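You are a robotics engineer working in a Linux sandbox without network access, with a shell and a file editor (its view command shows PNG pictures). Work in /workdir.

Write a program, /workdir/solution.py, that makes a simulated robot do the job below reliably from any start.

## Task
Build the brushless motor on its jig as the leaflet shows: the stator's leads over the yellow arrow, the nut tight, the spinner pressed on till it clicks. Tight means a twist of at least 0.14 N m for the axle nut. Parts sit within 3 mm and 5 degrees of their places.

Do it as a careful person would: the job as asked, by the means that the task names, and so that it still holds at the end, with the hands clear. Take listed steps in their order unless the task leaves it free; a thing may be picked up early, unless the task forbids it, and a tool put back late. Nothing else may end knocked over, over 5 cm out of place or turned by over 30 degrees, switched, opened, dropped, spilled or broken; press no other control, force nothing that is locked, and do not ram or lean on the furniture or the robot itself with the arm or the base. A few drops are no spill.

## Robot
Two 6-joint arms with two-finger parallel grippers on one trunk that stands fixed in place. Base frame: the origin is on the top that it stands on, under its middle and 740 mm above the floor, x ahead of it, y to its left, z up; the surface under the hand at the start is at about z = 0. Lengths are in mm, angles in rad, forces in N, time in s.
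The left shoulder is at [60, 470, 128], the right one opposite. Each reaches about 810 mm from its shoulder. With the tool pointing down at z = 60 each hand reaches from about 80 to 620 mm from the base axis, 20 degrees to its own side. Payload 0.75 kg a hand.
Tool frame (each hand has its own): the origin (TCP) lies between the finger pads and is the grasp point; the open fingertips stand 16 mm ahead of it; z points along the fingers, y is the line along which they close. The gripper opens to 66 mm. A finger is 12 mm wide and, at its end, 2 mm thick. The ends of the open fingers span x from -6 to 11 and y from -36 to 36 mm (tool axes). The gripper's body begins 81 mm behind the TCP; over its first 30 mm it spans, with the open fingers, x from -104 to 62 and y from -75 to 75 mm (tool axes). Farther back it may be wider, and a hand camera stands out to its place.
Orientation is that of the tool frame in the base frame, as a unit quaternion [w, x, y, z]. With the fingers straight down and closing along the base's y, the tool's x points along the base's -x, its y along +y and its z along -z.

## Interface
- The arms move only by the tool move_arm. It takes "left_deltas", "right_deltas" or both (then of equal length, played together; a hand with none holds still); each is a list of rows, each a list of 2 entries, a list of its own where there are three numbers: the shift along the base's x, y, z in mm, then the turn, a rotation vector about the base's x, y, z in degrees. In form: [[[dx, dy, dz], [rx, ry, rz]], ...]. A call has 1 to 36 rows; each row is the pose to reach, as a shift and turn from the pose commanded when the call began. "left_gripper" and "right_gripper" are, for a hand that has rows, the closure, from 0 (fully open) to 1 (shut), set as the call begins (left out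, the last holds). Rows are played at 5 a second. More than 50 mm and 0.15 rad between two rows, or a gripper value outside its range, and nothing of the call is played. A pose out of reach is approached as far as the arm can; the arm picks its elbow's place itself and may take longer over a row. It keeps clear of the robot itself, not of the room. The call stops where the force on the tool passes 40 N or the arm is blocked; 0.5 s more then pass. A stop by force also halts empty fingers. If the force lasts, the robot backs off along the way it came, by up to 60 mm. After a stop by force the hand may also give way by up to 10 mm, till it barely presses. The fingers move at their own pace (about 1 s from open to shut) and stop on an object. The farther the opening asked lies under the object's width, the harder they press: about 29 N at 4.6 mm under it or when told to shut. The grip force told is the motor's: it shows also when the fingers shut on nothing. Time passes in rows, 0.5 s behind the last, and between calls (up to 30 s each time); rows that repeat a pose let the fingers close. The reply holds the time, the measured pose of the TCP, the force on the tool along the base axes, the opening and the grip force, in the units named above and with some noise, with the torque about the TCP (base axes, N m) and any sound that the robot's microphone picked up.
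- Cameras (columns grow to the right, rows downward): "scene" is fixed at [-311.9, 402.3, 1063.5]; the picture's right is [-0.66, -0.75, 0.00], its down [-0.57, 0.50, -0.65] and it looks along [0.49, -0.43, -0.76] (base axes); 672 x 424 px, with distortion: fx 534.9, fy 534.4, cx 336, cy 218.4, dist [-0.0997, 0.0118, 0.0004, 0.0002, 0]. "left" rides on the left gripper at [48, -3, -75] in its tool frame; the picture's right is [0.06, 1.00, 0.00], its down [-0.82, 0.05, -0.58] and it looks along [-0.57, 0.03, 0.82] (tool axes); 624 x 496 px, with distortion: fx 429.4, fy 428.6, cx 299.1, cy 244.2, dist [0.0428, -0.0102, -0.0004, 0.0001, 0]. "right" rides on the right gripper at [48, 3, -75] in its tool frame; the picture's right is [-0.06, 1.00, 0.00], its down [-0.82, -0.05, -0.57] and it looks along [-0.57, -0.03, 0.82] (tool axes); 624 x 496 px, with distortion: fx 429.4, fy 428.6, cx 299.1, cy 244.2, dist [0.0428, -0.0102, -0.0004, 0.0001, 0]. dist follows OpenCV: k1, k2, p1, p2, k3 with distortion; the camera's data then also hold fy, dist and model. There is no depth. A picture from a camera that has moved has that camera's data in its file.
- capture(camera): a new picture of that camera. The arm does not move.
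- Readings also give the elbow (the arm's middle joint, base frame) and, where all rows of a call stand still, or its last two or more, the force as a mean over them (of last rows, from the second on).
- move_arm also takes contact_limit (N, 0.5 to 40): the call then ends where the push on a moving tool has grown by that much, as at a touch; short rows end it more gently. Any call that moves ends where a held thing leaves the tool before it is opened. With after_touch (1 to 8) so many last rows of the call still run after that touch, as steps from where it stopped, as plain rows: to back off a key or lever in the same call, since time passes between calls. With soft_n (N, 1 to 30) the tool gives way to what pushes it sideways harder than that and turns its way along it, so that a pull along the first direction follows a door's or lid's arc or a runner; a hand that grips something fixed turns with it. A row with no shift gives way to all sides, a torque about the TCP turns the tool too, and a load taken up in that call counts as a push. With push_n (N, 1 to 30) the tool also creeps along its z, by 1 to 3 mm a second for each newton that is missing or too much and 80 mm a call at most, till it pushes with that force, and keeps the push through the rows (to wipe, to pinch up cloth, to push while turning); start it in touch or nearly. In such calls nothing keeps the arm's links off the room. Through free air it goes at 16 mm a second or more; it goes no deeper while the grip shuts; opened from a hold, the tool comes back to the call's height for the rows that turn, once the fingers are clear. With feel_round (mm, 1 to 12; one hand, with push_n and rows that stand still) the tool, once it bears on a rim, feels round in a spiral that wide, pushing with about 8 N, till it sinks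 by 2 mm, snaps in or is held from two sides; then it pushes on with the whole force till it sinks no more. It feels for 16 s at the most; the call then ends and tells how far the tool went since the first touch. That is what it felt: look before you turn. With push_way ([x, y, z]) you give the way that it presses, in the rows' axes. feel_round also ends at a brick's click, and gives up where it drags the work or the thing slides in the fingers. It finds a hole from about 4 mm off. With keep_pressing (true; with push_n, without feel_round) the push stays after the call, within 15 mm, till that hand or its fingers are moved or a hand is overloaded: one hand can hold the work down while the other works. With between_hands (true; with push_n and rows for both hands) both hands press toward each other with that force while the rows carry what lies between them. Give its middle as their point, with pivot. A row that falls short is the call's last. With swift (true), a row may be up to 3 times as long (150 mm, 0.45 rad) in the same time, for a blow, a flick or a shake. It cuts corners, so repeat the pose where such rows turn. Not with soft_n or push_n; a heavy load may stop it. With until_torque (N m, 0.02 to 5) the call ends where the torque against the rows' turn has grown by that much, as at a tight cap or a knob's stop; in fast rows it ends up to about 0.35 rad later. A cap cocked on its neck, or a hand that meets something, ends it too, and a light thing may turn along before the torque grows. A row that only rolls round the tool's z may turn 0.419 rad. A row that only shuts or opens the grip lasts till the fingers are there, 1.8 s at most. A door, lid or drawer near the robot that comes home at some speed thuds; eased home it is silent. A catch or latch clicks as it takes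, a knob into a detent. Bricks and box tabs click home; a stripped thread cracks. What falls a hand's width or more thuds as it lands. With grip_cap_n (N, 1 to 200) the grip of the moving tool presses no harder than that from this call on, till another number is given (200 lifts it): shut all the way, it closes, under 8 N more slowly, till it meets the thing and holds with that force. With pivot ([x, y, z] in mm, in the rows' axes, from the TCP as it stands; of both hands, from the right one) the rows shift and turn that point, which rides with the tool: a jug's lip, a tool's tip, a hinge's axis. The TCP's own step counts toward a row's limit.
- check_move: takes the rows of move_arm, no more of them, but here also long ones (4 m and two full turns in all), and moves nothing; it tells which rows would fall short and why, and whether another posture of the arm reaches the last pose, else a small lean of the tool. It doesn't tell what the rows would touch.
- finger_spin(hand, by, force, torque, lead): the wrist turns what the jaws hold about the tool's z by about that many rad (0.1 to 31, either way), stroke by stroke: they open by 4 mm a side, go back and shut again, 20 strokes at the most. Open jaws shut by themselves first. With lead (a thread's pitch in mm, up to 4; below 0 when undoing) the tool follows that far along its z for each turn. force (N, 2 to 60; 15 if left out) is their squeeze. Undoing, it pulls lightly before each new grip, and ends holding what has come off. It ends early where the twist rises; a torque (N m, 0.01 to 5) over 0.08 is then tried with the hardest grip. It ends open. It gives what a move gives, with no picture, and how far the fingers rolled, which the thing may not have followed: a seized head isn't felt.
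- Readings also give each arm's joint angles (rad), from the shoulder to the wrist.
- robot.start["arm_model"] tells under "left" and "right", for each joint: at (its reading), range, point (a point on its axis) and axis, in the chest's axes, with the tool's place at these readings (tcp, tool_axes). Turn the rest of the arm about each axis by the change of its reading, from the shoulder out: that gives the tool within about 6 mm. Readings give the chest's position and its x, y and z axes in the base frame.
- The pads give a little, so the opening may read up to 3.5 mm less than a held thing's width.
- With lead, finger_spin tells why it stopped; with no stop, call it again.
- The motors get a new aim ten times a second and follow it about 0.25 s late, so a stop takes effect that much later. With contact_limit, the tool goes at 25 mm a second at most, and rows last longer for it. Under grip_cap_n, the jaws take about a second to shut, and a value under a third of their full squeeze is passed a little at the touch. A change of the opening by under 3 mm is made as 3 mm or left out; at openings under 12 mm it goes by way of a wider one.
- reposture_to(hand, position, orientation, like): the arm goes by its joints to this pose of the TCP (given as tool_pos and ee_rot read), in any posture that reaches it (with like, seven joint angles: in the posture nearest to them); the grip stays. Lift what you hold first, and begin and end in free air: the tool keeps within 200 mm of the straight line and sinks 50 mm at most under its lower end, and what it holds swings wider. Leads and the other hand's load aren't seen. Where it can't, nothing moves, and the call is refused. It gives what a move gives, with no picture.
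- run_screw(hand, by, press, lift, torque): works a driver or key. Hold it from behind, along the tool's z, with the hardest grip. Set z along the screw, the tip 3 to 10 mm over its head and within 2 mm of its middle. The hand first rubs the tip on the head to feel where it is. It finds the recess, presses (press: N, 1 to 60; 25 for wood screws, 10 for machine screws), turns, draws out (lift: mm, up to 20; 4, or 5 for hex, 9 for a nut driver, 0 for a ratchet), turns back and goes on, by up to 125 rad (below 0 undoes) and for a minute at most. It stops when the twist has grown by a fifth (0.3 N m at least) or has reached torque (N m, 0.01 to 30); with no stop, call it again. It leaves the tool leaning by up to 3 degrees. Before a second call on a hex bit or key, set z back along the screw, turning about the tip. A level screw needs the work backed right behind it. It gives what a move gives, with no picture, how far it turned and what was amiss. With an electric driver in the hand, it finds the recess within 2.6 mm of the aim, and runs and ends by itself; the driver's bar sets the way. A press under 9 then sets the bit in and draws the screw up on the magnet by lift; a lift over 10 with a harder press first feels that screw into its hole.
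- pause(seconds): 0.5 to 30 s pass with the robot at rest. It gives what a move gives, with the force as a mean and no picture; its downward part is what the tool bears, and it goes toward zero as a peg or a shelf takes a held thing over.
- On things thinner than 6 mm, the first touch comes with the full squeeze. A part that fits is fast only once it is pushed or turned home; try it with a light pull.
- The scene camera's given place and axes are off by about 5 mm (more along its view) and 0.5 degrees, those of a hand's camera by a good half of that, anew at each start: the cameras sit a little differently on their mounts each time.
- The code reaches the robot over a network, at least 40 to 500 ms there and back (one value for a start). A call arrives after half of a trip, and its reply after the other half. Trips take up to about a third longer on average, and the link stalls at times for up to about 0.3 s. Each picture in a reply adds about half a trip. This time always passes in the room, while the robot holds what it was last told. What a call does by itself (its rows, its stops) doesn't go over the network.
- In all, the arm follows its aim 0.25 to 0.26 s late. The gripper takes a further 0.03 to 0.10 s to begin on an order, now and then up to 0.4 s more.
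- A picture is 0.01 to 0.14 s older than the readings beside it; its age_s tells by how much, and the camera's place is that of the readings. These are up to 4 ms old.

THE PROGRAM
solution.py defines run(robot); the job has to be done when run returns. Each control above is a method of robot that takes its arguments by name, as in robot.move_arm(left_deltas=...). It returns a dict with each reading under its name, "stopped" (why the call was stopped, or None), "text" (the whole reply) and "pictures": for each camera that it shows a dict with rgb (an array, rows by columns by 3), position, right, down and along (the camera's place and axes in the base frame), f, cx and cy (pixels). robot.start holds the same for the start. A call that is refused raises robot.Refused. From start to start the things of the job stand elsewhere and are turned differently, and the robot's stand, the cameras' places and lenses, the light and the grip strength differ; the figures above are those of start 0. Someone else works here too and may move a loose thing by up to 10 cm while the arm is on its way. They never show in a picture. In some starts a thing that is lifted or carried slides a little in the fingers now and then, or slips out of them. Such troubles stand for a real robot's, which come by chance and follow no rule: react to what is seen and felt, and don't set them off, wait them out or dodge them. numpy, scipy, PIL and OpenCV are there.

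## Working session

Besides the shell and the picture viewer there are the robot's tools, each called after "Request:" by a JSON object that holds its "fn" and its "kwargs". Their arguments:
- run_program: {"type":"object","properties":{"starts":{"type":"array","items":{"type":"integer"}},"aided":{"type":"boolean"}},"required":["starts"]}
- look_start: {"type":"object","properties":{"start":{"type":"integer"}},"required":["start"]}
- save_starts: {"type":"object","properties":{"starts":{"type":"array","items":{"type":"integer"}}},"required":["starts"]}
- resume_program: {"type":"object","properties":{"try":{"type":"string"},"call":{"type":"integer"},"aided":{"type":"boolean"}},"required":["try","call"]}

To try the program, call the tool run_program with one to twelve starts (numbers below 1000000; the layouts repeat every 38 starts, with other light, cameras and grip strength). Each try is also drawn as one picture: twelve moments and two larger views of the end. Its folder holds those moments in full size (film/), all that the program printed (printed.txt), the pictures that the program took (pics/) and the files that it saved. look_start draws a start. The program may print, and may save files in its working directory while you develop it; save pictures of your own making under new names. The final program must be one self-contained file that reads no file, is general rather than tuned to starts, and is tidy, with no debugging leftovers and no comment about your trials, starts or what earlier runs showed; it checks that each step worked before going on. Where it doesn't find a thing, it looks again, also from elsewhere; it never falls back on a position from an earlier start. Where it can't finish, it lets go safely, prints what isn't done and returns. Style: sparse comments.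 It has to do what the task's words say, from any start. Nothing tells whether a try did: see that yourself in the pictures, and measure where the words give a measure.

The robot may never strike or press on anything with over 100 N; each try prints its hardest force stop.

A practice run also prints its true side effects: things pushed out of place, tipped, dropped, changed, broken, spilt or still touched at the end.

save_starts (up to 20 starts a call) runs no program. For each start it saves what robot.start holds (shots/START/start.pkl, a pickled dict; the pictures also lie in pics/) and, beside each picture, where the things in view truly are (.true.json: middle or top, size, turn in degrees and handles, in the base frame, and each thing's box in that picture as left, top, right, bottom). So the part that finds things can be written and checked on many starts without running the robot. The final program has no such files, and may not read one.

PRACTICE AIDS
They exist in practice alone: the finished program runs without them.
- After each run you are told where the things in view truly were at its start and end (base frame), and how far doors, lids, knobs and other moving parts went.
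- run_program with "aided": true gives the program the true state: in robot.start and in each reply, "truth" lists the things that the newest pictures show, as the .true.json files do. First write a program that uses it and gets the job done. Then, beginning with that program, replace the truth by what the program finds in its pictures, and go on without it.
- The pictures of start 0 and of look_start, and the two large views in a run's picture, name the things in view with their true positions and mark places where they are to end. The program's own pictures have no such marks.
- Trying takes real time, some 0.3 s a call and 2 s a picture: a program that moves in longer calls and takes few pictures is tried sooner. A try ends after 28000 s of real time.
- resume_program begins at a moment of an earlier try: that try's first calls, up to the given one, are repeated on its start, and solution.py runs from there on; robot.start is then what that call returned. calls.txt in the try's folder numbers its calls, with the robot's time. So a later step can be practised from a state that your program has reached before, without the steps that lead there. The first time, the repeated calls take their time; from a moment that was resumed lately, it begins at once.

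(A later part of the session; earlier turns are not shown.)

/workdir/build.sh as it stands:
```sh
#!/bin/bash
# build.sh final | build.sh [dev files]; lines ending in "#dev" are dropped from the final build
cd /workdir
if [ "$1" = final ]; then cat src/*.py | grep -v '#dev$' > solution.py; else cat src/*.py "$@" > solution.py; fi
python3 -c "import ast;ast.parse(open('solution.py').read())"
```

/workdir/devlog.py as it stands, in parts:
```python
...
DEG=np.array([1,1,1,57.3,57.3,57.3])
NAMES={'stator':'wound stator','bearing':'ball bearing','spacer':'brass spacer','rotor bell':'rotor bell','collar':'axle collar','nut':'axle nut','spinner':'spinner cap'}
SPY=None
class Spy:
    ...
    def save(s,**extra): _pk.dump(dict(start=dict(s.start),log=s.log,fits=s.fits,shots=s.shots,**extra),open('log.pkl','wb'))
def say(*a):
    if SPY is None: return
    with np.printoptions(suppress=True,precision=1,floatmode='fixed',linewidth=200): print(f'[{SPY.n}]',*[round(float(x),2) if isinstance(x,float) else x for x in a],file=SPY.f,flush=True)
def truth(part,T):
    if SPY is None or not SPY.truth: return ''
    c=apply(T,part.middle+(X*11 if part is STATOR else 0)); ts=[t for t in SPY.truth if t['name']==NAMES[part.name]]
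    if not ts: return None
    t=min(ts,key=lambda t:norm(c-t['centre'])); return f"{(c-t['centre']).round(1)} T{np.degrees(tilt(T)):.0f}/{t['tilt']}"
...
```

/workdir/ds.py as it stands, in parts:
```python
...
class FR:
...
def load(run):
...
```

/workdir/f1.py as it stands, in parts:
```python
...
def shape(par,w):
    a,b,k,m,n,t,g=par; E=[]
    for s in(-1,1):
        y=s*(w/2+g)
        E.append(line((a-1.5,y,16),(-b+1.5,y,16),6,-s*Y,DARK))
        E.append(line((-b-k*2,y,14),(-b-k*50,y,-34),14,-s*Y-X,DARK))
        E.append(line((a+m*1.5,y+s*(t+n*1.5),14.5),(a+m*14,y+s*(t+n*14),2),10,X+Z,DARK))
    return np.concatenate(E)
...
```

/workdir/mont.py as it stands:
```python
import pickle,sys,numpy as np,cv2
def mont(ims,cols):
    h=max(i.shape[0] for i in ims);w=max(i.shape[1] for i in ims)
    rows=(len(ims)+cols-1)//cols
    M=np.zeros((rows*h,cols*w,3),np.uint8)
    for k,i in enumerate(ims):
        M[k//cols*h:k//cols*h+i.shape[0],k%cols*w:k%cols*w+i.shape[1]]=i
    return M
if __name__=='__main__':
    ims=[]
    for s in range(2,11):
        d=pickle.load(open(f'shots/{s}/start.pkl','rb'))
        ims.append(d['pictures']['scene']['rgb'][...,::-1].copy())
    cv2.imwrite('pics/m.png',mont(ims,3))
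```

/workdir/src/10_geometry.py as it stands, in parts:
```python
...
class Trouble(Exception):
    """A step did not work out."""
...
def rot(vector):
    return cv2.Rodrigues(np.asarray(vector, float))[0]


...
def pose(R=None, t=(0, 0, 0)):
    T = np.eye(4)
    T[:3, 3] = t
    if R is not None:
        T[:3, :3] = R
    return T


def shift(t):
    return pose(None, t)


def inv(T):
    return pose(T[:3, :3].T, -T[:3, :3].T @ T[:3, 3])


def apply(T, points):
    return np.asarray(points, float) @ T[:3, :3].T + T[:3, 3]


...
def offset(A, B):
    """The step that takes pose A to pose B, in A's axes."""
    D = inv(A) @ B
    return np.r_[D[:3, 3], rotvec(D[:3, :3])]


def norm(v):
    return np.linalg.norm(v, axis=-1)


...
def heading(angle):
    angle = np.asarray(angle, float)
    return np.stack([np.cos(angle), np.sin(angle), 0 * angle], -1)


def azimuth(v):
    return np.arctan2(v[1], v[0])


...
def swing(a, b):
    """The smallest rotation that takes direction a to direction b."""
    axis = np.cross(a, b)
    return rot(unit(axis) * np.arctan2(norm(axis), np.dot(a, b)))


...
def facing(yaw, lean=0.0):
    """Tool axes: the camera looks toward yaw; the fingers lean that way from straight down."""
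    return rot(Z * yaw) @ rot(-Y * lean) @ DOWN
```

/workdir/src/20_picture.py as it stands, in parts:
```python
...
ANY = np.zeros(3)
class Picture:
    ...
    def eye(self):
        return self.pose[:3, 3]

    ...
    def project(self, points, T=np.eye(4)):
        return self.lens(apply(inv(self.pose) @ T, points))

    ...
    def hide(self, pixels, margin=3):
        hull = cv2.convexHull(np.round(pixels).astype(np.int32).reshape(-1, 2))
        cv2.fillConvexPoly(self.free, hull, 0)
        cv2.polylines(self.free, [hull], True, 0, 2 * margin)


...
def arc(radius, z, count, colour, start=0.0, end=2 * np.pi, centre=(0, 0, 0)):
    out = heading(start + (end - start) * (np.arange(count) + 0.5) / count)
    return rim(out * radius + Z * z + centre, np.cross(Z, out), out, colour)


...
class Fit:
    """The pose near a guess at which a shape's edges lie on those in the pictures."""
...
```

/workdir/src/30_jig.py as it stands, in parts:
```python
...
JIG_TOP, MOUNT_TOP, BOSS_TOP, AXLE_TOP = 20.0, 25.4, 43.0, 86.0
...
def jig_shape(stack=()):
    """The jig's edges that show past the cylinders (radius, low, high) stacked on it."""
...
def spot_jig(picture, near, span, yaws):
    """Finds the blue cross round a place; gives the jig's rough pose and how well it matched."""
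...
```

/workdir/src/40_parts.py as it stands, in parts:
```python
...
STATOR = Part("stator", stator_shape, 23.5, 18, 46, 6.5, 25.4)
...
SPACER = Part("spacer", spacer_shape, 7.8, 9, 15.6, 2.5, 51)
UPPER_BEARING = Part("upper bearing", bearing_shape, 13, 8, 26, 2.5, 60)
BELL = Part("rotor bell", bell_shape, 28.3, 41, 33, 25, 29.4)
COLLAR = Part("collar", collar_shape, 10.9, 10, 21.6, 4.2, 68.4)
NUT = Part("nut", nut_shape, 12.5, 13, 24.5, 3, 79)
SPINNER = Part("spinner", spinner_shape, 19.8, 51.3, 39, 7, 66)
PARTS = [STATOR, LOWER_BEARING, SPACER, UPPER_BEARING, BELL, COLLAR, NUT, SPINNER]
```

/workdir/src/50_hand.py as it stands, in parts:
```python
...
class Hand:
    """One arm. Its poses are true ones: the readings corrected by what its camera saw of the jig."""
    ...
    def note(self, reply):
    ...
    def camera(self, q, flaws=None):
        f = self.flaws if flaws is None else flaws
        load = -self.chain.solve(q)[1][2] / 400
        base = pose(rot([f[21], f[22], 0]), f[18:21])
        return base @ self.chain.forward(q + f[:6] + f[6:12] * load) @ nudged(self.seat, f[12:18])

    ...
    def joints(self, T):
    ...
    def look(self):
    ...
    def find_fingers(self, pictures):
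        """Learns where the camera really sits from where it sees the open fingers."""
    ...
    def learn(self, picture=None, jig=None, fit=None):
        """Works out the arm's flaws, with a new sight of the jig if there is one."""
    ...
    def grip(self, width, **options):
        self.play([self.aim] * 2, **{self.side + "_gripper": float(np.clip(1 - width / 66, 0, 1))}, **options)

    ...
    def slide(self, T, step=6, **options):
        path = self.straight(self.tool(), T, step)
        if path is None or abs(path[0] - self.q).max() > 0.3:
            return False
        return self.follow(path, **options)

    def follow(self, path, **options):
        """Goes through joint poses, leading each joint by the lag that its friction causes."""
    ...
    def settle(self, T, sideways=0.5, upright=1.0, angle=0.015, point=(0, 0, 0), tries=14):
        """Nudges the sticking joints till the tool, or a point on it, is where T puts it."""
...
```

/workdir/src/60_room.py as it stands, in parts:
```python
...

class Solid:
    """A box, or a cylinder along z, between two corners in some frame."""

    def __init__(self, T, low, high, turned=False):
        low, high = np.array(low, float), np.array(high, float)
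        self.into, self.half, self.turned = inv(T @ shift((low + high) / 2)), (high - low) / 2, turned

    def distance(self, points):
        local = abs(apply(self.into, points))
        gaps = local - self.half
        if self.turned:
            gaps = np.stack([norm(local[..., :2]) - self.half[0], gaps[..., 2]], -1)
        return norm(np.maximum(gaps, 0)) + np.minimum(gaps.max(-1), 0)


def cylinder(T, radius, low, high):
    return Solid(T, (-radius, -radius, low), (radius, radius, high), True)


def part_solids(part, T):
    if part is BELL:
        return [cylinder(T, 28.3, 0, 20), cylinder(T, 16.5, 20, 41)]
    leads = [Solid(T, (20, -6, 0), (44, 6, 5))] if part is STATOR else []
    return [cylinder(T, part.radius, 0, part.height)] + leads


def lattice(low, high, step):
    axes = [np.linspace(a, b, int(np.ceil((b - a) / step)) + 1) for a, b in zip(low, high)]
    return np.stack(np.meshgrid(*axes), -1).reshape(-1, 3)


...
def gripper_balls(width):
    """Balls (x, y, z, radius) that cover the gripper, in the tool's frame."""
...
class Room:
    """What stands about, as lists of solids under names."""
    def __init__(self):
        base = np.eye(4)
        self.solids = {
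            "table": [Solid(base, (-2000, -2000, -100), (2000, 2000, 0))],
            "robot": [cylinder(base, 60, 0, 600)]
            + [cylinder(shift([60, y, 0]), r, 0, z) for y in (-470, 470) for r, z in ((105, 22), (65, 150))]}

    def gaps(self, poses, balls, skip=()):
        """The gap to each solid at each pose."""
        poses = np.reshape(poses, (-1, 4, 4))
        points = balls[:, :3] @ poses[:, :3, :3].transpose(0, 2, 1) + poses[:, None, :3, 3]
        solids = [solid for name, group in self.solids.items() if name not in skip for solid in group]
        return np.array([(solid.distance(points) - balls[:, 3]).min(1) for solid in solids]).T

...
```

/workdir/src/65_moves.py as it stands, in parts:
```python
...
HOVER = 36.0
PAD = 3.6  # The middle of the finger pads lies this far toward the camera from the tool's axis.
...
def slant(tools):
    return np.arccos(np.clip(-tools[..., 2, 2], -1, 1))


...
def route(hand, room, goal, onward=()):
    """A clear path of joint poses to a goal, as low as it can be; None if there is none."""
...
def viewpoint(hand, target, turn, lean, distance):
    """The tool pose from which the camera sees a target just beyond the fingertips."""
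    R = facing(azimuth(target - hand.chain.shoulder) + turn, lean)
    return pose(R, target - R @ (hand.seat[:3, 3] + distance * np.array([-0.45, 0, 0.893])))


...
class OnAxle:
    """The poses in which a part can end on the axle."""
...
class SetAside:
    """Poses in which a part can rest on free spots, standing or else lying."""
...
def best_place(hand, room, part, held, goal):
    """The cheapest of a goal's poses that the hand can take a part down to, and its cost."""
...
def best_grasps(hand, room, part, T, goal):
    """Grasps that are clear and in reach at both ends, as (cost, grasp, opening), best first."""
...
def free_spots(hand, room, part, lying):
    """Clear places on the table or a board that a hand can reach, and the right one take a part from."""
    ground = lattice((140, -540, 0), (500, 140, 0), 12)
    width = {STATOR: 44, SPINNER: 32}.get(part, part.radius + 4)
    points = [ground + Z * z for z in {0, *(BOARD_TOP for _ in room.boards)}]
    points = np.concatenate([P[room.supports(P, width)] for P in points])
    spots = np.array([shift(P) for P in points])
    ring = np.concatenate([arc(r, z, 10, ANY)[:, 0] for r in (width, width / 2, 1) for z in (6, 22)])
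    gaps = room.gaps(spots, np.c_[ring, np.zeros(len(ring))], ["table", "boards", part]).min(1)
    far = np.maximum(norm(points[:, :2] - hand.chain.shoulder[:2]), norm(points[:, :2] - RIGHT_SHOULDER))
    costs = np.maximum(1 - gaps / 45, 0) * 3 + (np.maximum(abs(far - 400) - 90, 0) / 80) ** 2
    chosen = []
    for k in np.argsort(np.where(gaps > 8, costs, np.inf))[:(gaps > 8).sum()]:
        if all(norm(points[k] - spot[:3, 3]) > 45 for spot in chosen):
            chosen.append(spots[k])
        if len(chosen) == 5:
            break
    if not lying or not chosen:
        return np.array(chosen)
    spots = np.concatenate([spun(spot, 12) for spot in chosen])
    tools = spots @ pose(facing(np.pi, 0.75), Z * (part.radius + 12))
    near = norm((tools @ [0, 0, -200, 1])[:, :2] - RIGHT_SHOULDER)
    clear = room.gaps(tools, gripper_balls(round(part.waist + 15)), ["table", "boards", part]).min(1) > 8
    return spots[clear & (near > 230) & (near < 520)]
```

View /workdir/pics/m.png

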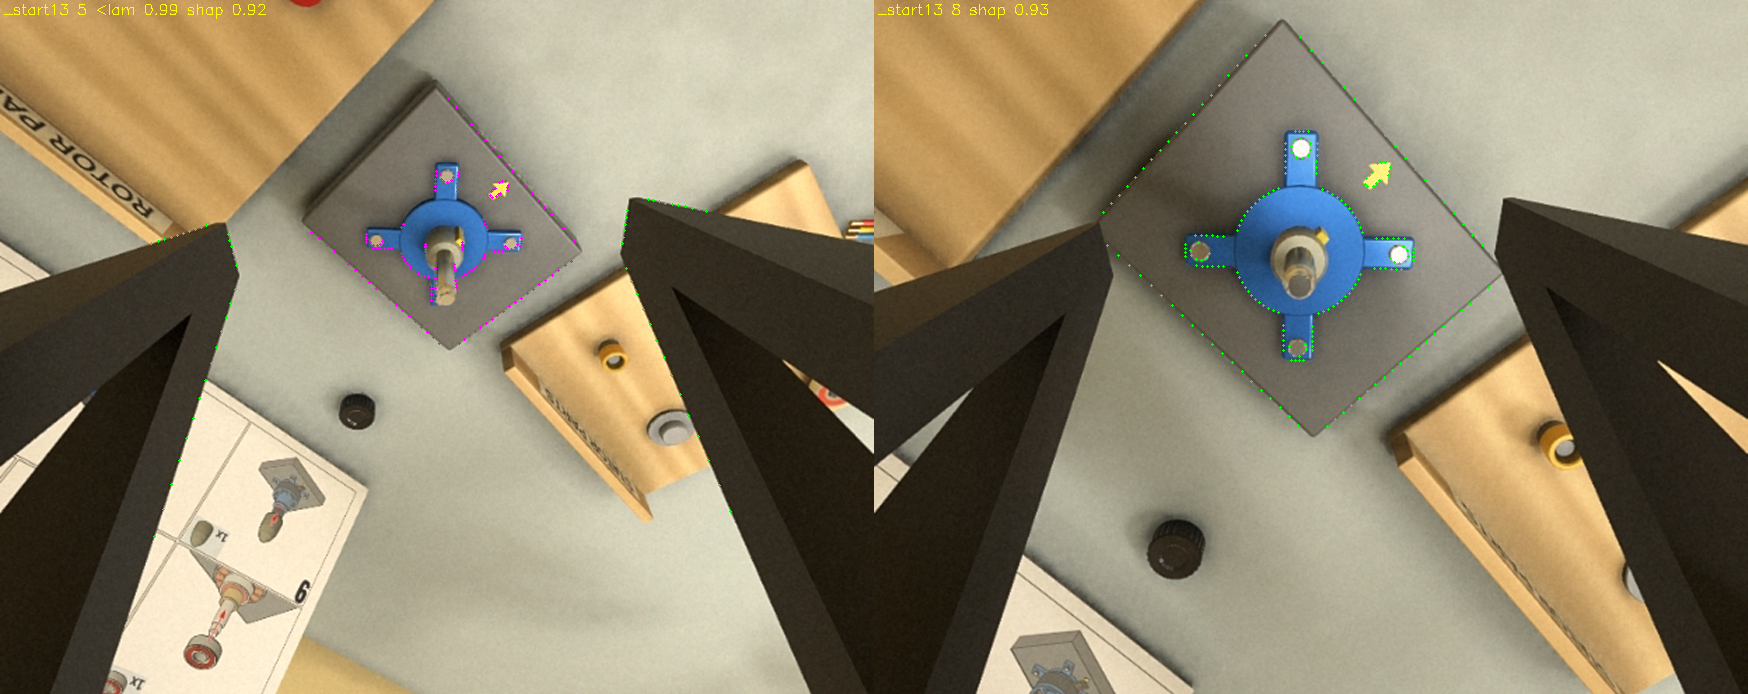

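```bash
cd /workdir && python3 - <<'E'
def sub(f,a,b):
    s=open(f).read(); assert s.count(a)==1,(f,a,s.count(a)); open(f,'w').write(s.replace(a,b))
sub('src/60_room.py','''class Solid:
''','''RIGHT_SHOULDER = np.array([60, -470])
BOARD_TOP, BOARD_HALF = 12.0, np.array([80, 95])


class Solid:
''')
sub('src/60_room.py','''        base = np.eye(4)
''','''        base = np.eye(4)
        self.boards = []
''')
sub('src/60_room.py','''    def gaps(self''','''    def add_board(self, T):
        self.boards.append(T)
        self.solids.setdefault("boards", []).append(Solid(T, (*-BOARD_HALF, 0), (*BOARD_HALF, BOARD_TOP)))
        self.solids.setdefault("rails", []).append(Solid(T, (-90, 80, 0), (90, 95, 34)))

    def ground(self, points, margin=0):
        """The height of what lies under points; NaN within a margin of a board's edge."""
        heights = np.zeros(np.shape(points)[:-1])
        for T in self.boards:
            outside = (abs(apply(inv(T), points)[..., :2]) - BOARD_HALF).max(-1)
            heights += np.where(abs(outside) < margin, np.nan, BOARD_TOP * (outside < 0))
        return heights

    def gaps(self''')
sub('src/65_moves.py','''    ground = lattice((140, -540, 0), (500, 140, 0), 12)
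    width = {STATOR: 44, SPINNER: 32}.get(part, part.radius + 4)
    points = [ground + Z * z for z in {0, *(BOARD_TOP for _ in room.boards)}]
    points = np.concatenate([P[room.supports(P, width)] for P in points])
''','''    width = {STATOR: 40, SPINNER: 32}.get(part, part.radius + 4)
    points = lattice((140, -540, 0), (500, 140, 0), 12)
    points[:, 2] = room.ground(points, width + 6)
    points = points[np.isfinite(points[:, 2])]
''')
sub('src/65_moves.py','''    clear = room.gaps(tools, gripper_balls(round(part.waist + 15)), ["table", "boards", part]).min(1) > 8
''','''    clear = room.gaps(tools, gripper_balls(round(part.waist + 15)), ["table", part]).min(1) > 4
''')
E
cat > src/70_job.py <<'E'


# ---------------------------------------------------------------- handling

LOOSE, CLOSE = [6, 6, 6, 0.15, 0.15, 0.15], [2.5, 2.5, 2.5, 0.05, 0.05, 0.05]
PARKING = {"left": pose(facing(0), [330, 450, 260]), "right": pose(facing(0), [330, -450, 260])}
TURNS = (0, 0.7, -0.7, 1.5, -1.5, 2.3, -2.3)
NUT_START, NUT_PITCH, NUT_TORQUE = 85.0, 1.25, 0.2


def refit(picture, part, T, slack, reaches=(10, 7, 4, 3, 2, 2), start=None):
    if part in (NUT, COLLAR, SPACER):
        slack = [*slack[:3], 0.015, 0.015, 0]
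    slack = slack if part is STATOR else [*slack[:5], 1e-3]
    return Fit([picture], part.shape, T, slack, reaches, start)


class Bench:
    """The two hands and what is known of the things round them."""

    def __init__(self, robot):
        self.robot = robot
        self.right, self.left = Hand(robot, "right"), Hand(robot, "left")
        self.room = Room()
        self.jig = None
        self.stack = []
        self.loose = {}

    def set_jig(self, T):
        self.jig = T
        self.room.solids["jig"] = [Solid(T, (-50, -60, 0), (50, 60, JIG_TOP)), cylinder(T, 42, 0, 26),
                                   cylinder(T, 5, 0, AXLE_TOP)]

    def set_part(self, part, T):
        self.loose[part], self.room.solids[part] = T, part_solids(part, T)

    def travel(self, hand, goal, onward=()):
        """Goes to a pose by a clear way; tells whether there was one."""
        path = route(hand, self.room, goal, onward)
        done = path is not None and hand.follow(path)
        say("travel", hand.side, goal[:3, 3], path and len(path), done, hand.tool()[:3, 3] - goal[:3, 3], hand.reply["stopped"]) #dev
        if hand.part and hand.width < hand.part.waist - 8:
            raise Trouble(f"the {hand.part.name} slipped out of the hand")
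        return done

    def view(self, hand, target, wishes):
        """A picture of a target from the first of some (turn, lean, distance) that can be reached."""
        for wish in wishes:
            T = viewpoint(hand, target, *wish)
            sight = np.linspace(apply(T, hand.seat[:3, 3]), target, 12)[:-3]
            if (hand.joints(T) is not None and self.room.gaps(T, gripper_balls(66)).min() > 15
                    and self.room.gaps(np.eye(4), np.c_[sight, np.zeros(9)], ["jig"]).min() > 5
                    and self.travel(hand, T)):
                return hand.look()
        return None

    def calibrate(self, hand):
        """Learns an arm's flaws by looking at the jig from several sides."""
        if hand is self.right:
            views = [[(turn, lean, distance)] for turn, lean, distance in [
                (0, 0, 320), (0, -0.3, 215), (1.2, 0.1, 210), (2.3, -0.1, 210), (0, 0.1, 205),
                (-1.2, 0.1, 210), (-2.3, -0.1, 210), (-0.6, -0.2, 270), (0.5, 0.45, 230)]]
        else:
            views = [[(turn, lean + more, distance + 150 * more) for more in np.arange(0, 0.65, 0.1)]
                     for turn, lean, distance in [(0, 0.1, 340), (0.35, 0.3, 290), (-0.35, 0.3, 290),
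                                                  (0, 0.5, 260), (0, 0.2, 250)]]
        pictures = []
        for wishes in views:
            picture = self.view(hand, apply(self.jig, Z * 35), wishes)
            if picture is None:
                continue
            pictures.append(picture)
            if len(pictures) == 1:
                hand.find_fingers(pictures)
                picture.pose = hand.camera(picture.q)
            guess = self.jig
            if len(hand.sights) < 3:
                guess = spot_jig(picture, self.jig[:3, 3], 60, azimuth(self.jig[:3, 0]) + np.arange(-2, 3) * 0.07)[0]
            fit = Fit([picture], jig_shape(self.stack), guess, [30, 30, 30, 0.1, 0.1, 0.1], (10, 7, 5, 3, 2, 2))
            say("cal", hand.side, fit.hits, fit.quality, offset(self.jig, fit.pose) * DEG) #dev
            if fit.quality > 0.55 and fit.hits > 40:
                hand.learn(picture, self.jig, fit)
        if len(hand.sights) < 2 or not hand.find_fingers(pictures):
            raise Trouble(f"the {hand.side} arm could not take its bearings from the jig")
        hand.learn()
        say("flaws", hand.flaws[:12] * 1000, hand.flaws[12:15], hand.flaws[15:18] * 1000, hand.flaws[18:], offset(hand.mount, hand.seat) * DEG, hand.bias) #dev

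    def take(self, hand, part, options):
        """Grips a loose part by the first grasp that the arm can get to, and lifts it."""
        T = self.loose[part]
        for _, grasp, opening in options:
            hand.grip(opening)
            if self.travel(hand, T @ grasp @ shift(-Z * HOVER), [T @ grasp]):
                break
        else:
            raise Trouble(f"there is no way to the {part.name}")
        for slack, back in ((LOOSE, 5), (CLOSE, 0)):
            fit = refit(hand.look(), part, T, slack)
            say("take", part.name, fit.hits, fit.quality, offset(T, fit.pose) * DEG, "truth", truth(part, fit.pose)) #dev
            if fit.quality < 0.5:
                raise Trouble(f"the {part.name} is not where it was")
            T = fit.pose
            if back:
                hand.slide(T @ grasp @ shift(-Z * back))
        ok = hand.settle(T @ grasp, 0.9, 0.9, 0.025, (PAD, 0, 13))
        say("settled", ok, offset(T @ grasp, hand.tool()) * DEG, hand.force) #dev
        hand.grip(0)
        say("gripped", hand.width, hand.reply[hand.side + "_grasp_force"], offset(T @ grasp, hand.tool()) * DEG, hand.force) #dev
        hand.part, hand.held = part, inv(hand.tool()) @ T
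        del self.room.solids[part]
        hand.slide(shift(Z * 28) @ hand.tool())
        self.check_hold(hand, hand.look())

    def check_hold(self, hand, picture):
        """Sees how the part now sits between the fingers."""
        part, tool = hand.part, hand.tool()
        if hand.width < part.waist - 8:
            raise Trouble(f"the {part.name} is not in the hand")
        fit = refit(picture, part, tool @ hand.held, [3, 3, 3, 0.08, 0.08, 0.08])
        say("hold", part.name, hand.width, fit.hits, fit.quality, offset(hand.held, inv(tool) @ fit.pose) * DEG, "truth", truth(part, fit.pose)) #dev
        if fit.quality < 0.5:
            raise Trouble(f"the {part.name} has turned in the hand")
        hand.held = inv(tool) @ fit.pose

    def sight_jig(self, picture, part=None, T=None):
        """The jig's pose as this picture has it, leaving out what a part at T covers."""
        view = copy.copy(picture)
        view.free = picture.free.copy()
        if part:
            view.hide(view.project(np.concatenate([arc(part.radius + 1, z, 16, ANY)[:, 0] for z in (0, part.height)]), T))
        fit = Fit([view], jig_shape(self.stack), self.jig, [1.5, 1.5, 1, 0.004, 0.004, 0.006], (7, 5, 3, 2, 2))
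        say("jig", fit.hits, fit.quality, offset(self.jig, fit.pose) * DEG) #dev
        return fit.pose if fit.quality > 0.5 and fit.hits > 20 else self.jig

    def bring(self, hand, goal):
        """Carries the held part to above the best of a goal's poses, and gives that pose."""
        place, _ = best_place(hand, self.room, hand.part, hand.held, goal)
        if place is None or not self.travel(hand, shift(Z * goal.rise) @ place @ inv(hand.held), [place @ inv(hand.held)]):
            raise Trouble(f"there is no way to take the {hand.part.name} down")
        return place

    def line_up(self, hand, place, height):
        """Brings the held part to a height over its place on the axle; gives the place as last seen."""
        on_jig = inv(self.jig) @ place
        for _ in range(5):
            picture = hand.look()
            self.check_hold(hand, picture)
            place = self.sight_jig(picture, hand.part, hand.tool() @ hand.held) @ on_jig
            over = shift(Z * height) @ place
            miss = offset(over, hand.tool() @ hand.held)
            say("miss", miss * DEG) #dev
            if norm(miss[:2]) < 0.9 and abs(miss[2]) < 2 and norm(miss[3:5]) < 0.03 and abs(miss[5]) < 0.035:
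                break
            if norm(miss[:3]) > 5 or norm(miss[3:]) > 0.06:
                hand.slide(over @ inv(hand.held), 4)
            hand.settle(over @ inv(hand.held), 0.6, 1.3, 0.015, hand.held[:3, 3])
        return place

    def lower(self, hand, place, beyond=1.0):
        """Takes the held part straight down to its place, or till it bears on something."""
        def height():
            return (hand.tool() @ hand.held - place)[2, 3]

        aim = height()
        while aim > -beyond:
            aim = max(aim - (7 if aim > 10 else 3.5), -beyond)
            free = hand.slide(shift(Z * aim) @ place @ inv(hand.held), 3)
            say("down", aim, free, offset(place, hand.tool() @ hand.held) * DEG, hand.force, hand.width, hand.reply["stopped"]) #dev
            if not free or hand.force[2] > 9 and height() > aim + 1.5:
                break
        return height()

    def release(self, hand, rise):
        part, T = hand.part, hand.tool() @ hand.held
        hand.grip(min(66, part.waist + 14))
        hand.part = hand.held = None
        self.set_part(part, T)
        hand.slide(shift(Z * rise) @ hand.tool())

    def set_aside(self, hand, goal):
        self.lower(hand, self.bring(hand, goal), 6)
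        self.release(hand, 40)

    def fetch(self, part):
        """Takes a part in the right hand, shifting it first if it lies badly."""
        goal = OnAxle(self.jig, part)
        for _ in range(4):
            T = self.locate(part)
            options = best_grasps(self.right, self.room, part, T, goal)
            say("grasps", [(round(float(c), 1), round(float(np.degrees(slant(T @ g)))), o) for c, g, o in options]) #dev
            if options:
                return self.take(self.right, part, options)
            self.shift_part(part)
        raise Trouble(f"the {part.name} cannot be taken")

    def shift_part(self, part):
        """Moves a part to where the right hand can take it well."""
        for hand in (self.right, self.left):
            for lying in (False, True):
                spots = free_spots(hand, self.room, part, lying)
                goal = SetAside(part, spots, lying)
                options = best_grasps(hand, self.room, part, self.loose[part], goal) if len(spots) else []
                say("shift", hand.side, lying, len(spots), [(round(float(c), 1), round(float(np.degrees(slant(self.loose[part] @ g)))), o) for c, g, o in options]) #dev
                if not options:
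                    continue
                if hand is self.left:
                    self.park(self.right)
                    if not hand.sights:
                        self.calibrate(hand)
                self.take(hand, part, options)
                self.set_aside(hand, goal)
                if hand is self.left:
                    self.park(hand)
                return
        raise Trouble(f"neither hand can take the {part.name} where it lies")

    def park(self, hand):
        hand.grip(66)
        if not self.travel(hand, PARKING[hand.side]):
            raise Trouble(f"the {hand.side} arm cannot get out of the way")
E
cat > d4.py <<'E'
def true_pose(part,t):
    c=np.array(t['centre']); a=np.radians(t['yaw'])
    if part is SPINNER and t['tilt']>45:
        n=heading(a)*np.sin(np.radians(t['tilt']))+Z*np.cos(np.radians(t['tilt'])); return pose(swing(Z,n),c-n*25.5)
    if part is STATOR: return pose(rot(Z*(a-np.pi/2)),c-heading(a-np.pi/2)*11-Z*9)
    return shift(c-part.middle)
def room_from_truth(b,T):
    for t in T:
        U=pose(rot(Z*np.radians(t['yaw'])),[*t['centre'][:2],0])
        if 'board' in t['name']: b.room.add_board(U)
        if 'leaflet' in t['name']: b.room.solids['leaflet']=[Solid(U@shift([0,-98,0])@pose(rot(-X*.45)),(-210,0,0),(210,100,300))]
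        if 'jig' in t['name']:
            b.set_jig(shift([*t['centre'][:2],0])); b.room.solids['walls']=[Solid(b.jig,(-2000,-900,0),(2000,-480,2000)),Solid(b.jig,(400,-2000,0),(900,2000,2000))]
    for part in PARTS:
        ts=sorted([t for t in T if t['name']==NAMES[part.name]],key=lambda t:t['centre'][1])
        if len(ts)>(part is UPPER_BEARING): b.set_part(part,true_pose(part,ts[int(part is UPPER_BEARING)]))
E
cat > o1.py <<'E'
from ds import *
import json,time,sys
exec(open('devlog.py').read()); exec(open('d4.py').read())
for s in map(int,sys.argv[1:]) if sys.argv[1:] else range(38):
    T={}
    for c in ['scene','left','right']:
        for t in json.load(open(f'shots/{s}/pics/000_{c}.true.json'))['things']: T[(t['name'],tuple(t['centre']))]=t
    b=Bench(FR(pickle.load(open(f'shots/{s}/start.pkl','rb')))); room_from_truth(b,list(T.values())); out=[]; t0=time.time()
    for part in PARTS:
        if part not in b.loose: continue
        T=b.loose[part]; o=best_grasps(b.right,b.room,part,T,OnAxle(b.jig,part)); txt=''
        if o: txt=f"{o[0][0]:.1f}/{np.degrees(slant(T@o[0][1])):.0f}"
        if not o or o[0][0]>5:
            for h in(b.right,b.left):
                for lying in(False,True)[:1+(part is SPINNER)]:
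                    sp=free_spots(h,b.room,part,lying); o=best_grasps(h,b.room,part,T,SetAside(part,sp,lying)) if len(sp) else []
                    if o: txt+=f" [{h.side[0]}{'L' if lying else ''} {o[0][0]:.1f}/{np.degrees(slant(T@o[0][1])):.0f}]"
        out.append(part.name[:3]+' '+(txt or 'NONE')); del b.room.solids[part]; b.room.solids['jig']+=part_solids(part,b.jig@shift(Z*part.seat)@pose(rot(Z*np.pi)))
    print(s,'; '.join(out),f'{time.time()-t0:.0f}s',flush=True)
E
sed -i "s/'bearing':'ball bearing'/'lower bearing':'ball bearing','upper bearing':'ball bearing'/" devlog.py
(python3 o1.py $(seq 0 2 37) > o1a.txt & python3 o1.py $(seq 1 2 37) > o1b.txt; wait); cat o1a.txt o1b.txt | sort -n
```

```text
0 sta 0.8/8; low 0.2/0; spa 0.8/15; upp 2.2/30; rot 0.1/0; col 0.2/0; nut 0.2/0; spi 6.7/33 [r 7.0/40] [rL 0.4/1] 29s
1 sta 2.7/30; low 0.2/0; spa 0.4/8; upp 0.6/15; rot 0.1/0; col 0.2/0; nut 0.2/0; spi 5.9/31 [r 5.4/38] [rL 0.2/1] 31s
2 sta 5.1/45 [r 5.0/45] [l 0.1/0]; low 0.2/0; spa 0.3/0; upp 2.2/30; rot 0.1/0; col 0.2/0; nut 0.2/0; spi NONE 37s
3 sta 1.2/0; low 0.2/0; spa 0.4/8; upp 2.2/30; rot 0.1/0; col 0.2/0; nut 0.2/0; spi 6.5/31 [rL 0.2/1] 28s
4 sta 4.8/30; low 0.2/0; spa 0.4/8; upp 1.2/23; rot 0.1/0; col 0.2/0; nut  [r 0.5/8] [l 3.9/38]; spi 5.7/27 [r 5.0/42] [rL 0.3/3] 40s
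5 sta 1.7/0; low 0.2/0; spa 0.4/8; rot 0.0/0; col 0.2/0; nut 0.2/0; spi 6.9/24 [rL 0.2/1] 22s
6 sta 1.3/23; low 1.6/23; spa 0.3/0; upp 1.3/23; rot 0.1/0; col 0.2/0; nut 0.2/0; spi 5.3/39 [r 5.2/39] [rL 0.0/1] 31s
7 sta 0.6/8; low 0.2/0; spa 0.3/0; upp 1.2/23; rot 0.1/0; col 0.2/0; nut 0.2/0; spi 6.1/31 [r 6.9/47] [rL 0.0/1] 30s
8 low 0.0/0; spa 0.3/0; upp 0.5/15; rot 0.1/0; col 0.2/0; nut 0.2/0; spi 7.0/33 [r 7.9/47] [rL 2.6/26] 21s
9 sta 2.4/30; low 0.2/0; spa 0.4/8; upp 0.1/8; rot 0.1/0; col 0.2/0; nut 0.2/0; spi 5.8/31 [r 6.5/47] [rL 0.2/1] 30s
10 sta 4.6/38; low 0.2/0; spa 0.3/0; upp 0.5/15; rot 0.1/0; col 0.2/0; nut 0.2/0; spi 6.9/24 [rL 0.1/1] 27s
11 sta 0.0/0; low 0.2/0; spa 0.4/8; upp 0.1/8; rot 0.2/8; col 0.2/0; nut 0.2/0; spi 5.8/31 [r 5.4/38] [rL 0.2/1] 27s
12 sta 1.6/0; low 0.2/0; spa 0.3/0; upp 1.2/23; rot 0.1/0; col 0.2/0; nut  [r 1.3/15]; spi 8.0/20 [rL 0.0/1] 33s
13 sta 1.6/23; low 0.2/0; spa 0.3/0; upp 0.1/8; rot 0.1/0; col 0.2/0; nut 0.2/0; spi 6.2/31 [r 6.0/47] [rL 0.1/1] 28s
14 sta 0.3/8; low 0.2/0; spa 0.3/0; upp 0.7/15; rot 0.1/0; col 0.2/0; nut 0.2/0; spi NONE 23s
15 sta 2.2/15; low 0.2/0; spa 0.3/0; upp 0.0/0; rot 0.2/8; col 0.2/0; nut  [r 1.6/15]; spi 7.2/24 [rL 0.4/1] 35s
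16 sta 2.8/30; low 0.4/8; spa 0.3/0; upp 1.4/23; rot 0.1/0; col 0.2/0; nut 0.2/0; spi 6.8/33 [r 6.1/47] [rL 0.0/1] [lL 1.3/18] 25s
17 sta 4.3/38; low 0.6/8; spa 0.3/0; upp 1.4/23; rot 0.4/8; col 0.2/0; nut  [r 0.4/8]; spi 6.8/24 [r 9.5/51] [rL 0.0/1] [lL 1.4/18] 32s
18 sta 1.4/0; low 0.2/0; spa 0.3/0; upp 0.0/0; rot 0.1/0; col 0.2/0; nut 0.2/0; spi 6.3/24 [r 7.2/47] [rL 0.2/6] 24s
19 sta 1.0/8; low 0.2/0; spa 0.3/0; upp 0.0/0; rot 0.1/0; col 0.2/0; nut 0.2/0; spi 5.2/38 [r 5.3/38] [rL 0.0/1] [l 6.1/47] [lL 7.0/47] 28s
20 sta 4.9/38; low 0.2/0; spa 0.3/0; upp 0.5/15; rot 0.1/0; col 0.2/0; nut 0.2/0; spi 9.6/16 [rL 0.0/1] 23s
21 sta 0.8/8; low 0.2/0; spa 0.8/15; upp 1.2/23; rot 0.1/0; col 0.2/0; nut 0.2/0; spi 5.7/30 [r 5.3/37] [rL 0.3/0] 26s
22 sta 0.2/8; low 0.2/0; spa 0.3/0; upp 1.2/23; rot 0.1/0; col 0.2/0; nut  [r 1.1/15]; spi NONE 33s
23 sta 4.8/38; low 0.2/0; spa 0.4/8; upp 0.1/8; rot 0.1/0; col 0.2/0; nut 0.2/0; spi 5.3/38 [r 5.3/38] [rL 0.0/1] [l 10.2/51] [lL 9.1/44] 26s
24 sta 3.3/30; low 0.2/0; spa 0.3/0; upp 0.1/8; rot 0.4/8; col 0.2/0; nut  [r 0.4/8]; spi 9.3/48 [r 9.3/48] [rL 3.5/24] 32s
25 sta 2.4/15; low 0.2/0; spa 0.3/0; upp 1.2/23; rot 0.1/0; col 0.2/0; nut 0.2/0; spi 7.1/24 [rL 0.3/1] 26s
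26 sta 5.0/45 [r 4.8/38] [l 0.7/8]; low 0.2/0; spa 0.3/0; upp 1.2/23; rot 0.1/0; col 0.2/0; nut 0.2/0; spi 5.6/39 [r 5.2/46] [rL 0.1/1] 35s
27 sta 3.7/23; low 0.2/0; spa 0.3/0; upp 0.6/15; rot 0.1/0; col 0.2/0; nut 0.2/0; spi 7.5/33 [rL 0.9/12] 25s
28 sta 3.3/23; low 0.2/0; spa 0.3/0; upp 0.1/8; rot 0.1/0; col 0.2/0; nut 0.2/0; spi 6.2/31 [r 5.9/47] [rL 0.1/1] 25s
29 sta 2.4/23; low 0.2/0; spa 0.3/0; upp 0.1/8; rot 0.1/0; col 0.2/0; nut 0.2/0; spi 6.7/33 [r 5.8/47] [rL 0.0/1] [lL 3.0/31] 25s
30 sta  [l 1.2/8]; low 0.2/0; spa 0.3/0; upp 2.2/30; rot 0.1/0; col 0.2/0; nut 0.2/0; spi 5.2/38 [r 5.2/38] [rL 0.0/1] 33s
31 sta 2.2/0; low 0.2/0; spa 0.8/15; upp 0.6/15; rot 0.1/0; col 0.2/0; nut 0.2/0; spi 5.5/39 [r 5.4/39] [rL 0.3/1] 24s
32 sta 1.2/0; low 0.2/0; spa 0.4/8; upp 0.5/15; rot 0.1/0; col 0.2/0; nut 0.2/0; spi  [rL 0.2/1] 22s
33 sta 1.2/15; low 0.2/0; spa 0.3/0; upp 0.6/15; rot 0.1/0; col 0.2/0; nut 0.2/0; spi 5.9/31 [r 5.4/46] [rL 0.3/1] 25s
34 sta 6.0/45 [r 5.0/45] [l 0.0/0]; low 0.2/0; spa 0.3/0; upp 1.3/23; rot 0.1/0; col 0.2/0; nut 0.2/0; spi NONE 30s
35 sta  [l 0.0/0]; low 0.3/8; spa 0.3/0; upp 2.2/30; rot 0.1/0; col 0.2/0; nut 0.2/0; spi 5.2/39 [r 5.2/46] [rL 0.0/1] 31s
36 sta 0.7/8; low 0.2/0; spa 0.3/0; upp 0.0/0; rot 0.1/0; col 0.2/0; nut 0.2/0; spi 7.1/33 [rL 1.9/20] 23s
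37 sta 2.1/23; low 0.2/0; spa 0.8/15; upp 0.6/15; rot 0.1/0; col 0.2/0; nut  [r 0.9/15]; spi 8.5/26 [rL 0.1/1] [lL 3.0/31] 32s
```

```bash
cd /workdir && cat >> src/70_job.py <<'E'

    def survey(self):
        """Pictures of the whole working area."""
        pictures = []
        for k, x in enumerate((130, 270, 410, 540)):
            for y in (-520, -345, -170, 5, 180)[::-1 if k % 2 else 1]:
                wishes = [(turn, lean, 340) for turn in (0, 0.8, -0.8, 1.7, -1.7) for lean in (-0.15, 0.05, 0.25, 0.45)]
                pictures.append(self.view(self.right, np.array([x, y, 10.0]), wishes))
        return [picture for picture in pictures if picture]

    def thread_on(self, part):
        """Lowers the held part over the axle and lets go of it there."""
        hand, goal = self.right, OnAxle(self.jig, part)
        stop = NUT_START - NUT.seat if part is NUT else 0
        place = self.line_up(hand, self.bring(hand, goal), goal.rise - 10)
        gap = self.lower(hand, shift(Z * stop) @ place)
        self.check_hold(hand, hand.look())
        say("at seat", gap, offset(self.jig, hand.tool() @ hand.held) * DEG) #dev
        if part is NUT:
            self.tighten()
        self.release(hand, 25 if part is not SPINNER else 60)

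    def tighten(self):
        hand = self.right
        for _ in range(6):
            hand.note(self.robot.finger_spin(hand="right", by=12, force=15, torque=NUT_TORQUE, lead=NUT_PITCH))
            hand.aim = hand.q + hand.lag.mean(0)
            say("spin", hand.reply["fingers rolled"], hand.reply["stopped"], offset(self.jig, hand.tool() @ hand.held) * DEG) #dev
            if hand.reply["stopped"]:
                break

    def press_home(self):
        hand = self.right
        T = self.loose[SPINNER]
        hand.grip(24)
        tool = self.jig @ pose(facing(azimuth(self.jig[:3, 3] - hand.chain.shoulder)), Z * (T[2, 3] + 42))
        tool = tool @ shift([-PAD, 0, -16])
        self.travel(hand, shift(Z * 22) @ tool)
        hand.look()
        hand.settle(shift(Z * 6) @ tool, 0.6, 1.5, 0.02)
        hand.look()
        for depth in range(-3, 30, 2):
            free = hand.follow([hand.joints(shift(-Z * depth) @ tool)])
            say("press", depth, free, offset(tool, hand.tool()) * DEG, hand.force, hand.width, hand.reply["stopped"], [k for k in hand.reply if not k.startswith(("left", "right"))]) #dev
            hand.look() #dev
            say(SPY.truth and [t for t in SPY.truth if "spinner" in t["name"]]) #dev
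            if not free or hand.force[2] > 34:
                break
        hand.slide(shift(Z * 30) @ tool)
E
cat > d5.py <<'E'
def _locate(b,part):
    R=b.right; R.grip(66)
    for _ in range(3):
        T=b.loose[part]
        p=b.view(R,apply(T,part.middle),[(t,l,d) for d in(190,240,300) for l in(0,.25,.5) for t in TURNS])
        ts=[t for t in SPY.truth if t['name']==NAMES[part.name]]
        if not ts: b.survey(); ts=[t for l in SPY.log[-60:] for t in l[3].get('truth',[]) if t['name']==NAMES[part.name]]
        T1=true_pose(part,min(ts,key=lambda t:norm(t['centre']-T[:3,3])))
        if norm(T1[:3,3]-T[:3,3])<10: break
        say('moved',T[:3,3],T1[:3,3]); b.set_part(part,T1)
    f=Fit([p],part.shape,T1,[6,6,6,.2,.2,.2 if part is STATOR else .001],(12,10,7,4,3,2,2)) if part in(STATOR,BELL,SPINNER) else refit(p,part,T1,LOOSE)
    say('locate',part.name,f.hits,f.quality,truth(part,f.pose)); b.set_part(part,f.pose); return f.pose
Bench.locate=_locate
def job(r):
    b=Bench(r); room_from_truth(b,r.truth); R=b.right
    b.park(b.left); b.park(R); r.capture(camera='scene'); b.calibrate(R); n0=r.n; b.survey(); r.extra['survey']=(n0,r.n)
    seen={(t['name'],t['centre'][0]//8,t['centre'][1]//8):t for l in r.log[n0:] for t in l[3].get('truth',[])}
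    one={}
    for t in seen.values():
        if not any(u['name']==t['name'] and norm(np.subtract(u['centre'],t['centre']))<20 for u in one.values()): one[len(one)]=t
    b.room=Room(); room_from_truth(b,list(one.values())); r.extra['things']=list(one.values())
    if ONLY_SURVEY: return
    for part in PARTS:
        say('=====',part.name); b.fetch(part); b.thread_on(part)
        p=R.look(); f=refit(p,part,b.loose[part],CLOSE); say('after',f.quality,offset(b.jig,f.pose)*DEG,[t for t in r.truth if t['name']==NAMES[part.name]])
        if part is SPINNER: b.loose[part]=f.pose; b.press_home(); R.grip(66); b.view(R,apply(b.jig,Z*80),[(0,.5,200)]); break
        seat=part.seat; b.stack.append((part.radius,seat,seat+part.height) if part is not BELL else (28.3,seat,seat+20))
        if part is BELL: b.stack.append((16.5,seat+20,seat+41))
        del b.room.solids[part]; b.room.solids['jig']+=part_solids(part,b.jig@shift(Z*seat)@pose(rot(Z*np.pi)))
    b.park(R)
ONLY_SURVEY=False
def run(robot):
    r=Spy(robot); r.extra={}; t0=_tm.time()
    try: job(r)
    except Exception: say(_tb.format_exc())
    say('time',_tm.time()-t0,_tm.process_time()); r.save(**r.extra)
E
./build.sh devlog.py d4.py d5.py
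```

```text
(no output)
```

Request:
{"fn": "run_program", "kwargs": {"starts": [11,35,1,9], "aided": true}}

```text
start 11: the program ran to its end; ended at 229 s after 229 calls; force stops 0; side effects: dm spacer is still touched; picture: runs/012_start11/film.png
truly, at the start (base frame, mm): wound stator middle [216.0, -142.0, 9.0], turned -73.0 degrees; ball bearing middle [261.0, 91.0, 23.0], turned -72.0 degrees; ball bearing middle [293.0, -9.0, 23.0], turned -72.0 degrees; brass spacer middle [383.0, 19.0, 24.0], turned -72.0 degrees; rotor bell middle [200.0, -379.0, 21.0], turned 63.0 degrees; axle collar middle [322.0, -337.0, 22.0], turned -95.0 degrees; axle nut middle [400.0, -254.0, 7.0], turned -173.0 degrees; spinner cap middle [294.0, -505.0, 19.0], turned 61.0 degrees; stator parts board middle [330.0, 55.0, 17.0], turned -72.0 degrees; motor jig middle [330.0, -150.0, 43.0], turned -90.0 degrees; rotor parts board middle [373.0, -386.0, 17.0], turned -95.0 degrees; motor leaflet middle [610.0, -203.0, 133.0], turned -91.0 degrees
truly, at the end (base frame, mm): wound stator middle [319.0, -150.0, 34.0], turned -90.0 degrees; ball bearing middle [261.0, 91.0, 23.0], turned -72.0 degrees; ball bearing middle [330.0, -150.0, 47.0], turned -87.0 degrees; brass spacer middle [330.0, -150.0, 56.0], turned -84.0 degrees; axle collar middle [322.0, -337.0, 22.0], turned -95.0 degrees; axle nut middle [400.0, -254.0, 7.0], turned -173.0 degrees; spinner cap middle [294.0, -505.0, 19.0], turned 61.0 degrees; motor jig middle [330.0, -150.0, 43.0], turned -90.0 degrees; stator parts board middle [330.0, 55.0, 17.0], turned -72.0 degrees; rotor parts board middle [373.0, -386.0, 17.0], turned -95.0 degrees; motor leaflet middle [610.0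, -203.0, 133.0], turned -91.0 degrees

start 35: the program ran to its end; ended at 214 s after 164 calls; force stops 1, the hardest at 40 N; side effects: dm stator is still touched; picture: runs/012_start35/film.png
truly, at the start (base frame, mm): wound stator middle [416.0, 119.0, 21.0], turned -151.0 degrees; ball bearing middle [319.0, 161.0, 23.0], turned -125.0 degrees; ball bearing middle [259.0, 74.0, 23.0], turned -125.0 degrees; brass spacer middle [337.0, 20.0, 24.0], turned -125.0 degrees; rotor bell middle [235.0, -472.0, 27.0], turned -15.0 degrees; axle collar middle [272.0, -338.0, 22.0], turned -76.0 degrees; axle nut middle [241.0, -146.0, 7.0], turned -53.0 degrees; spinner cap middle [326.0, -433.0, 31.0], turned 19.0 degrees; motor jig middle [330.0, -150.0, 43.0], turned -90.0 degrees; rotor parts board middle [336.0, -368.0, 17.0], turned -76.0 degrees; motor leaflet middle [600.0, -186.0, 133.0], turned -86.0 degrees; stator parts board middle [333.0, 84.0, 17.0], turned -125.0 degrees
truly, at the end (base frame, mm): wound stator middle [416.0, 114.0, 47.0], turned -151.0 degrees; ball bearing middle [260.0, 72.0, 23.0], turned -125.0 degrees; brass spacer middle [337.0, 17.0, 24.0], turned -125.0 degrees; rotor bell middle [235.0, -472.0, 27.0], turned -15.0 degrees; axle collar middle [272.0, -338.0, 22.0], turned -76.0 degrees; axle nut middle [241.0, -146.0, 7.0], turned -53.0 degrees; spinner cap middle [326.0, -433.0, 31.0], turned 19.0 degrees; stator parts board middle [334.0, 81.0, 17.0], turned -125.0 degrees; rotor parts board middle [336.0, -368.0, 17.0], turned -76.0 degrees; motor jig middle [330.0, -150.0, 43.0], turned -90.0 degrees; motor leaflet middle [600.0, -186.0, 133.0], turned -86.0 degrees

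start 1: the program ran to its end; ended at 143 s after 146 calls; force stops 1, the hardest at 40 N; side effects: dm stator is still touched; picture: runs/012_start1/film.png
truly, at the start (base frame, mm): wound stator middle [109.0, 65.0, 9.0], turned -124.0 degrees; ball bearing middle [175.0, 86.0, 23.0], turned -60.0 degrees; ball bearing middle [228.0, -5.0, 23.0], turned -60.0 degrees; brass spacer middle [310.0, 42.0, 24.0], turned -60.0 degrees; rotor bell middle [317.0, -317.0, 33.0], turned -52.0 degrees; axle collar middle [266.0, -345.0, 22.0], turned -62.0 degrees; axle nut middle [456.0, -87.0, 7.0], turned -19.0 degrees; spinner cap middle [385.0, -423.0, 31.0], turned -63.0 degrees; stator parts board middle [250.0, 66.0, 17.0], turned -60.0 degrees; motor jig middle [330.0, -150.0, 43.0], turned -90.0 degrees; rotor parts board middle [335.0, -359.0, 17.0], turned -62.0 degrees; motor leaflet middle [610.0, -137.0, 133.0], turned -89.0 degrees
truly, at the end (base frame, mm): wound stator middle [97.0, 73.0, 36.0], turned -121.0 degrees; ball bearing middle [172.0, 86.0, 23.0], turned -60.0 degrees; brass spacer middle [307.0, 42.0, 24.0], turned -60.0 degrees; rotor bell middle [317.0, -317.0, 33.0], turned -52.0 degrees; axle collar middle [266.0, -345.0, 22.0], turned -62.0 degrees; axle nut middle [456.0, -87.0, 7.0], turned -19.0 degrees; stator parts board middle [247.0, 66.0, 17.0], turned -60.0 degrees; motor jig middle [330.0, -150.0, 43.0], turned -90.0 degrees

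start 9: the program ran to its end; ended at 136 s after 145 calls; force stops 0; side effects: none; picture: runs/012_start9/film.png
truly, at the start (base frame, mm): wound stator middle [305.0, 150.0, 18.0], turned -77.0 degrees; ball bearing middle [251.0, 91.0, 23.0], turned -75.0 degrees; ball bearing middle [278.0, -10.0, 23.0], turned -75.0 degrees; brass spacer middle [370.0, 14.0, 24.0], turned -75.0 degrees; rotor bell middle [267.0, -388.0, 27.0], turned -77.0 degrees; axle collar middle [333.0, -338.0, 22.0], turned -93.0 degrees; axle nut middle [185.0, -106.0, 7.0], turned 37.0 degrees; spinner cap middle [460.0, -159.0, 19.0], turned 95.0 degrees; stator parts board middle [319.0, 52.0, 17.0], turned -75.0 degrees; motor jig middle [330.0, -150.0, 43.0], turned -90.0 degrees; rotor parts board middle [386.0, -385.0, 17.0], turned -93.0 degrees; motor leaflet middle [612.0, -136.0, 133.0], turned -92.0 degrees
truly, at the end (base frame, mm): wound stator middle [305.0, 150.0, 18.0], turned -77.0 degrees; ball bearing middle [251.0, 91.0, 23.0], turned -75.0 degrees; ball bearing middle [278.0, -10.0, 23.0], turned -75.0 degrees; brass spacer middle [370.0, 14.0, 24.0], turned -75.0 degrees; rotor bell middle [267.0, -388.0, 27.0], turned -77.0 degrees; axle collar middle [333.0, -338.0, 22.0], turned -93.0 degrees; axle nut middle [185.0, -106.0, 7.0], turned 37.0 degrees; spinner cap middle [460.0, -159.0, 19.0], turned 95.0 degrees; stator parts board middle [319.0, 52.0, 17.0], turned -75.0 degrees; rotor parts board middle [386.0, -385.0, 17.0], turned -93.0 degrees; motor jig middle [330.0, -150.0, 43.0], turned -90.0 degrees; motor leaflet middle [612.0, -136.0, 133.0], turned -92.0 degrees
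```

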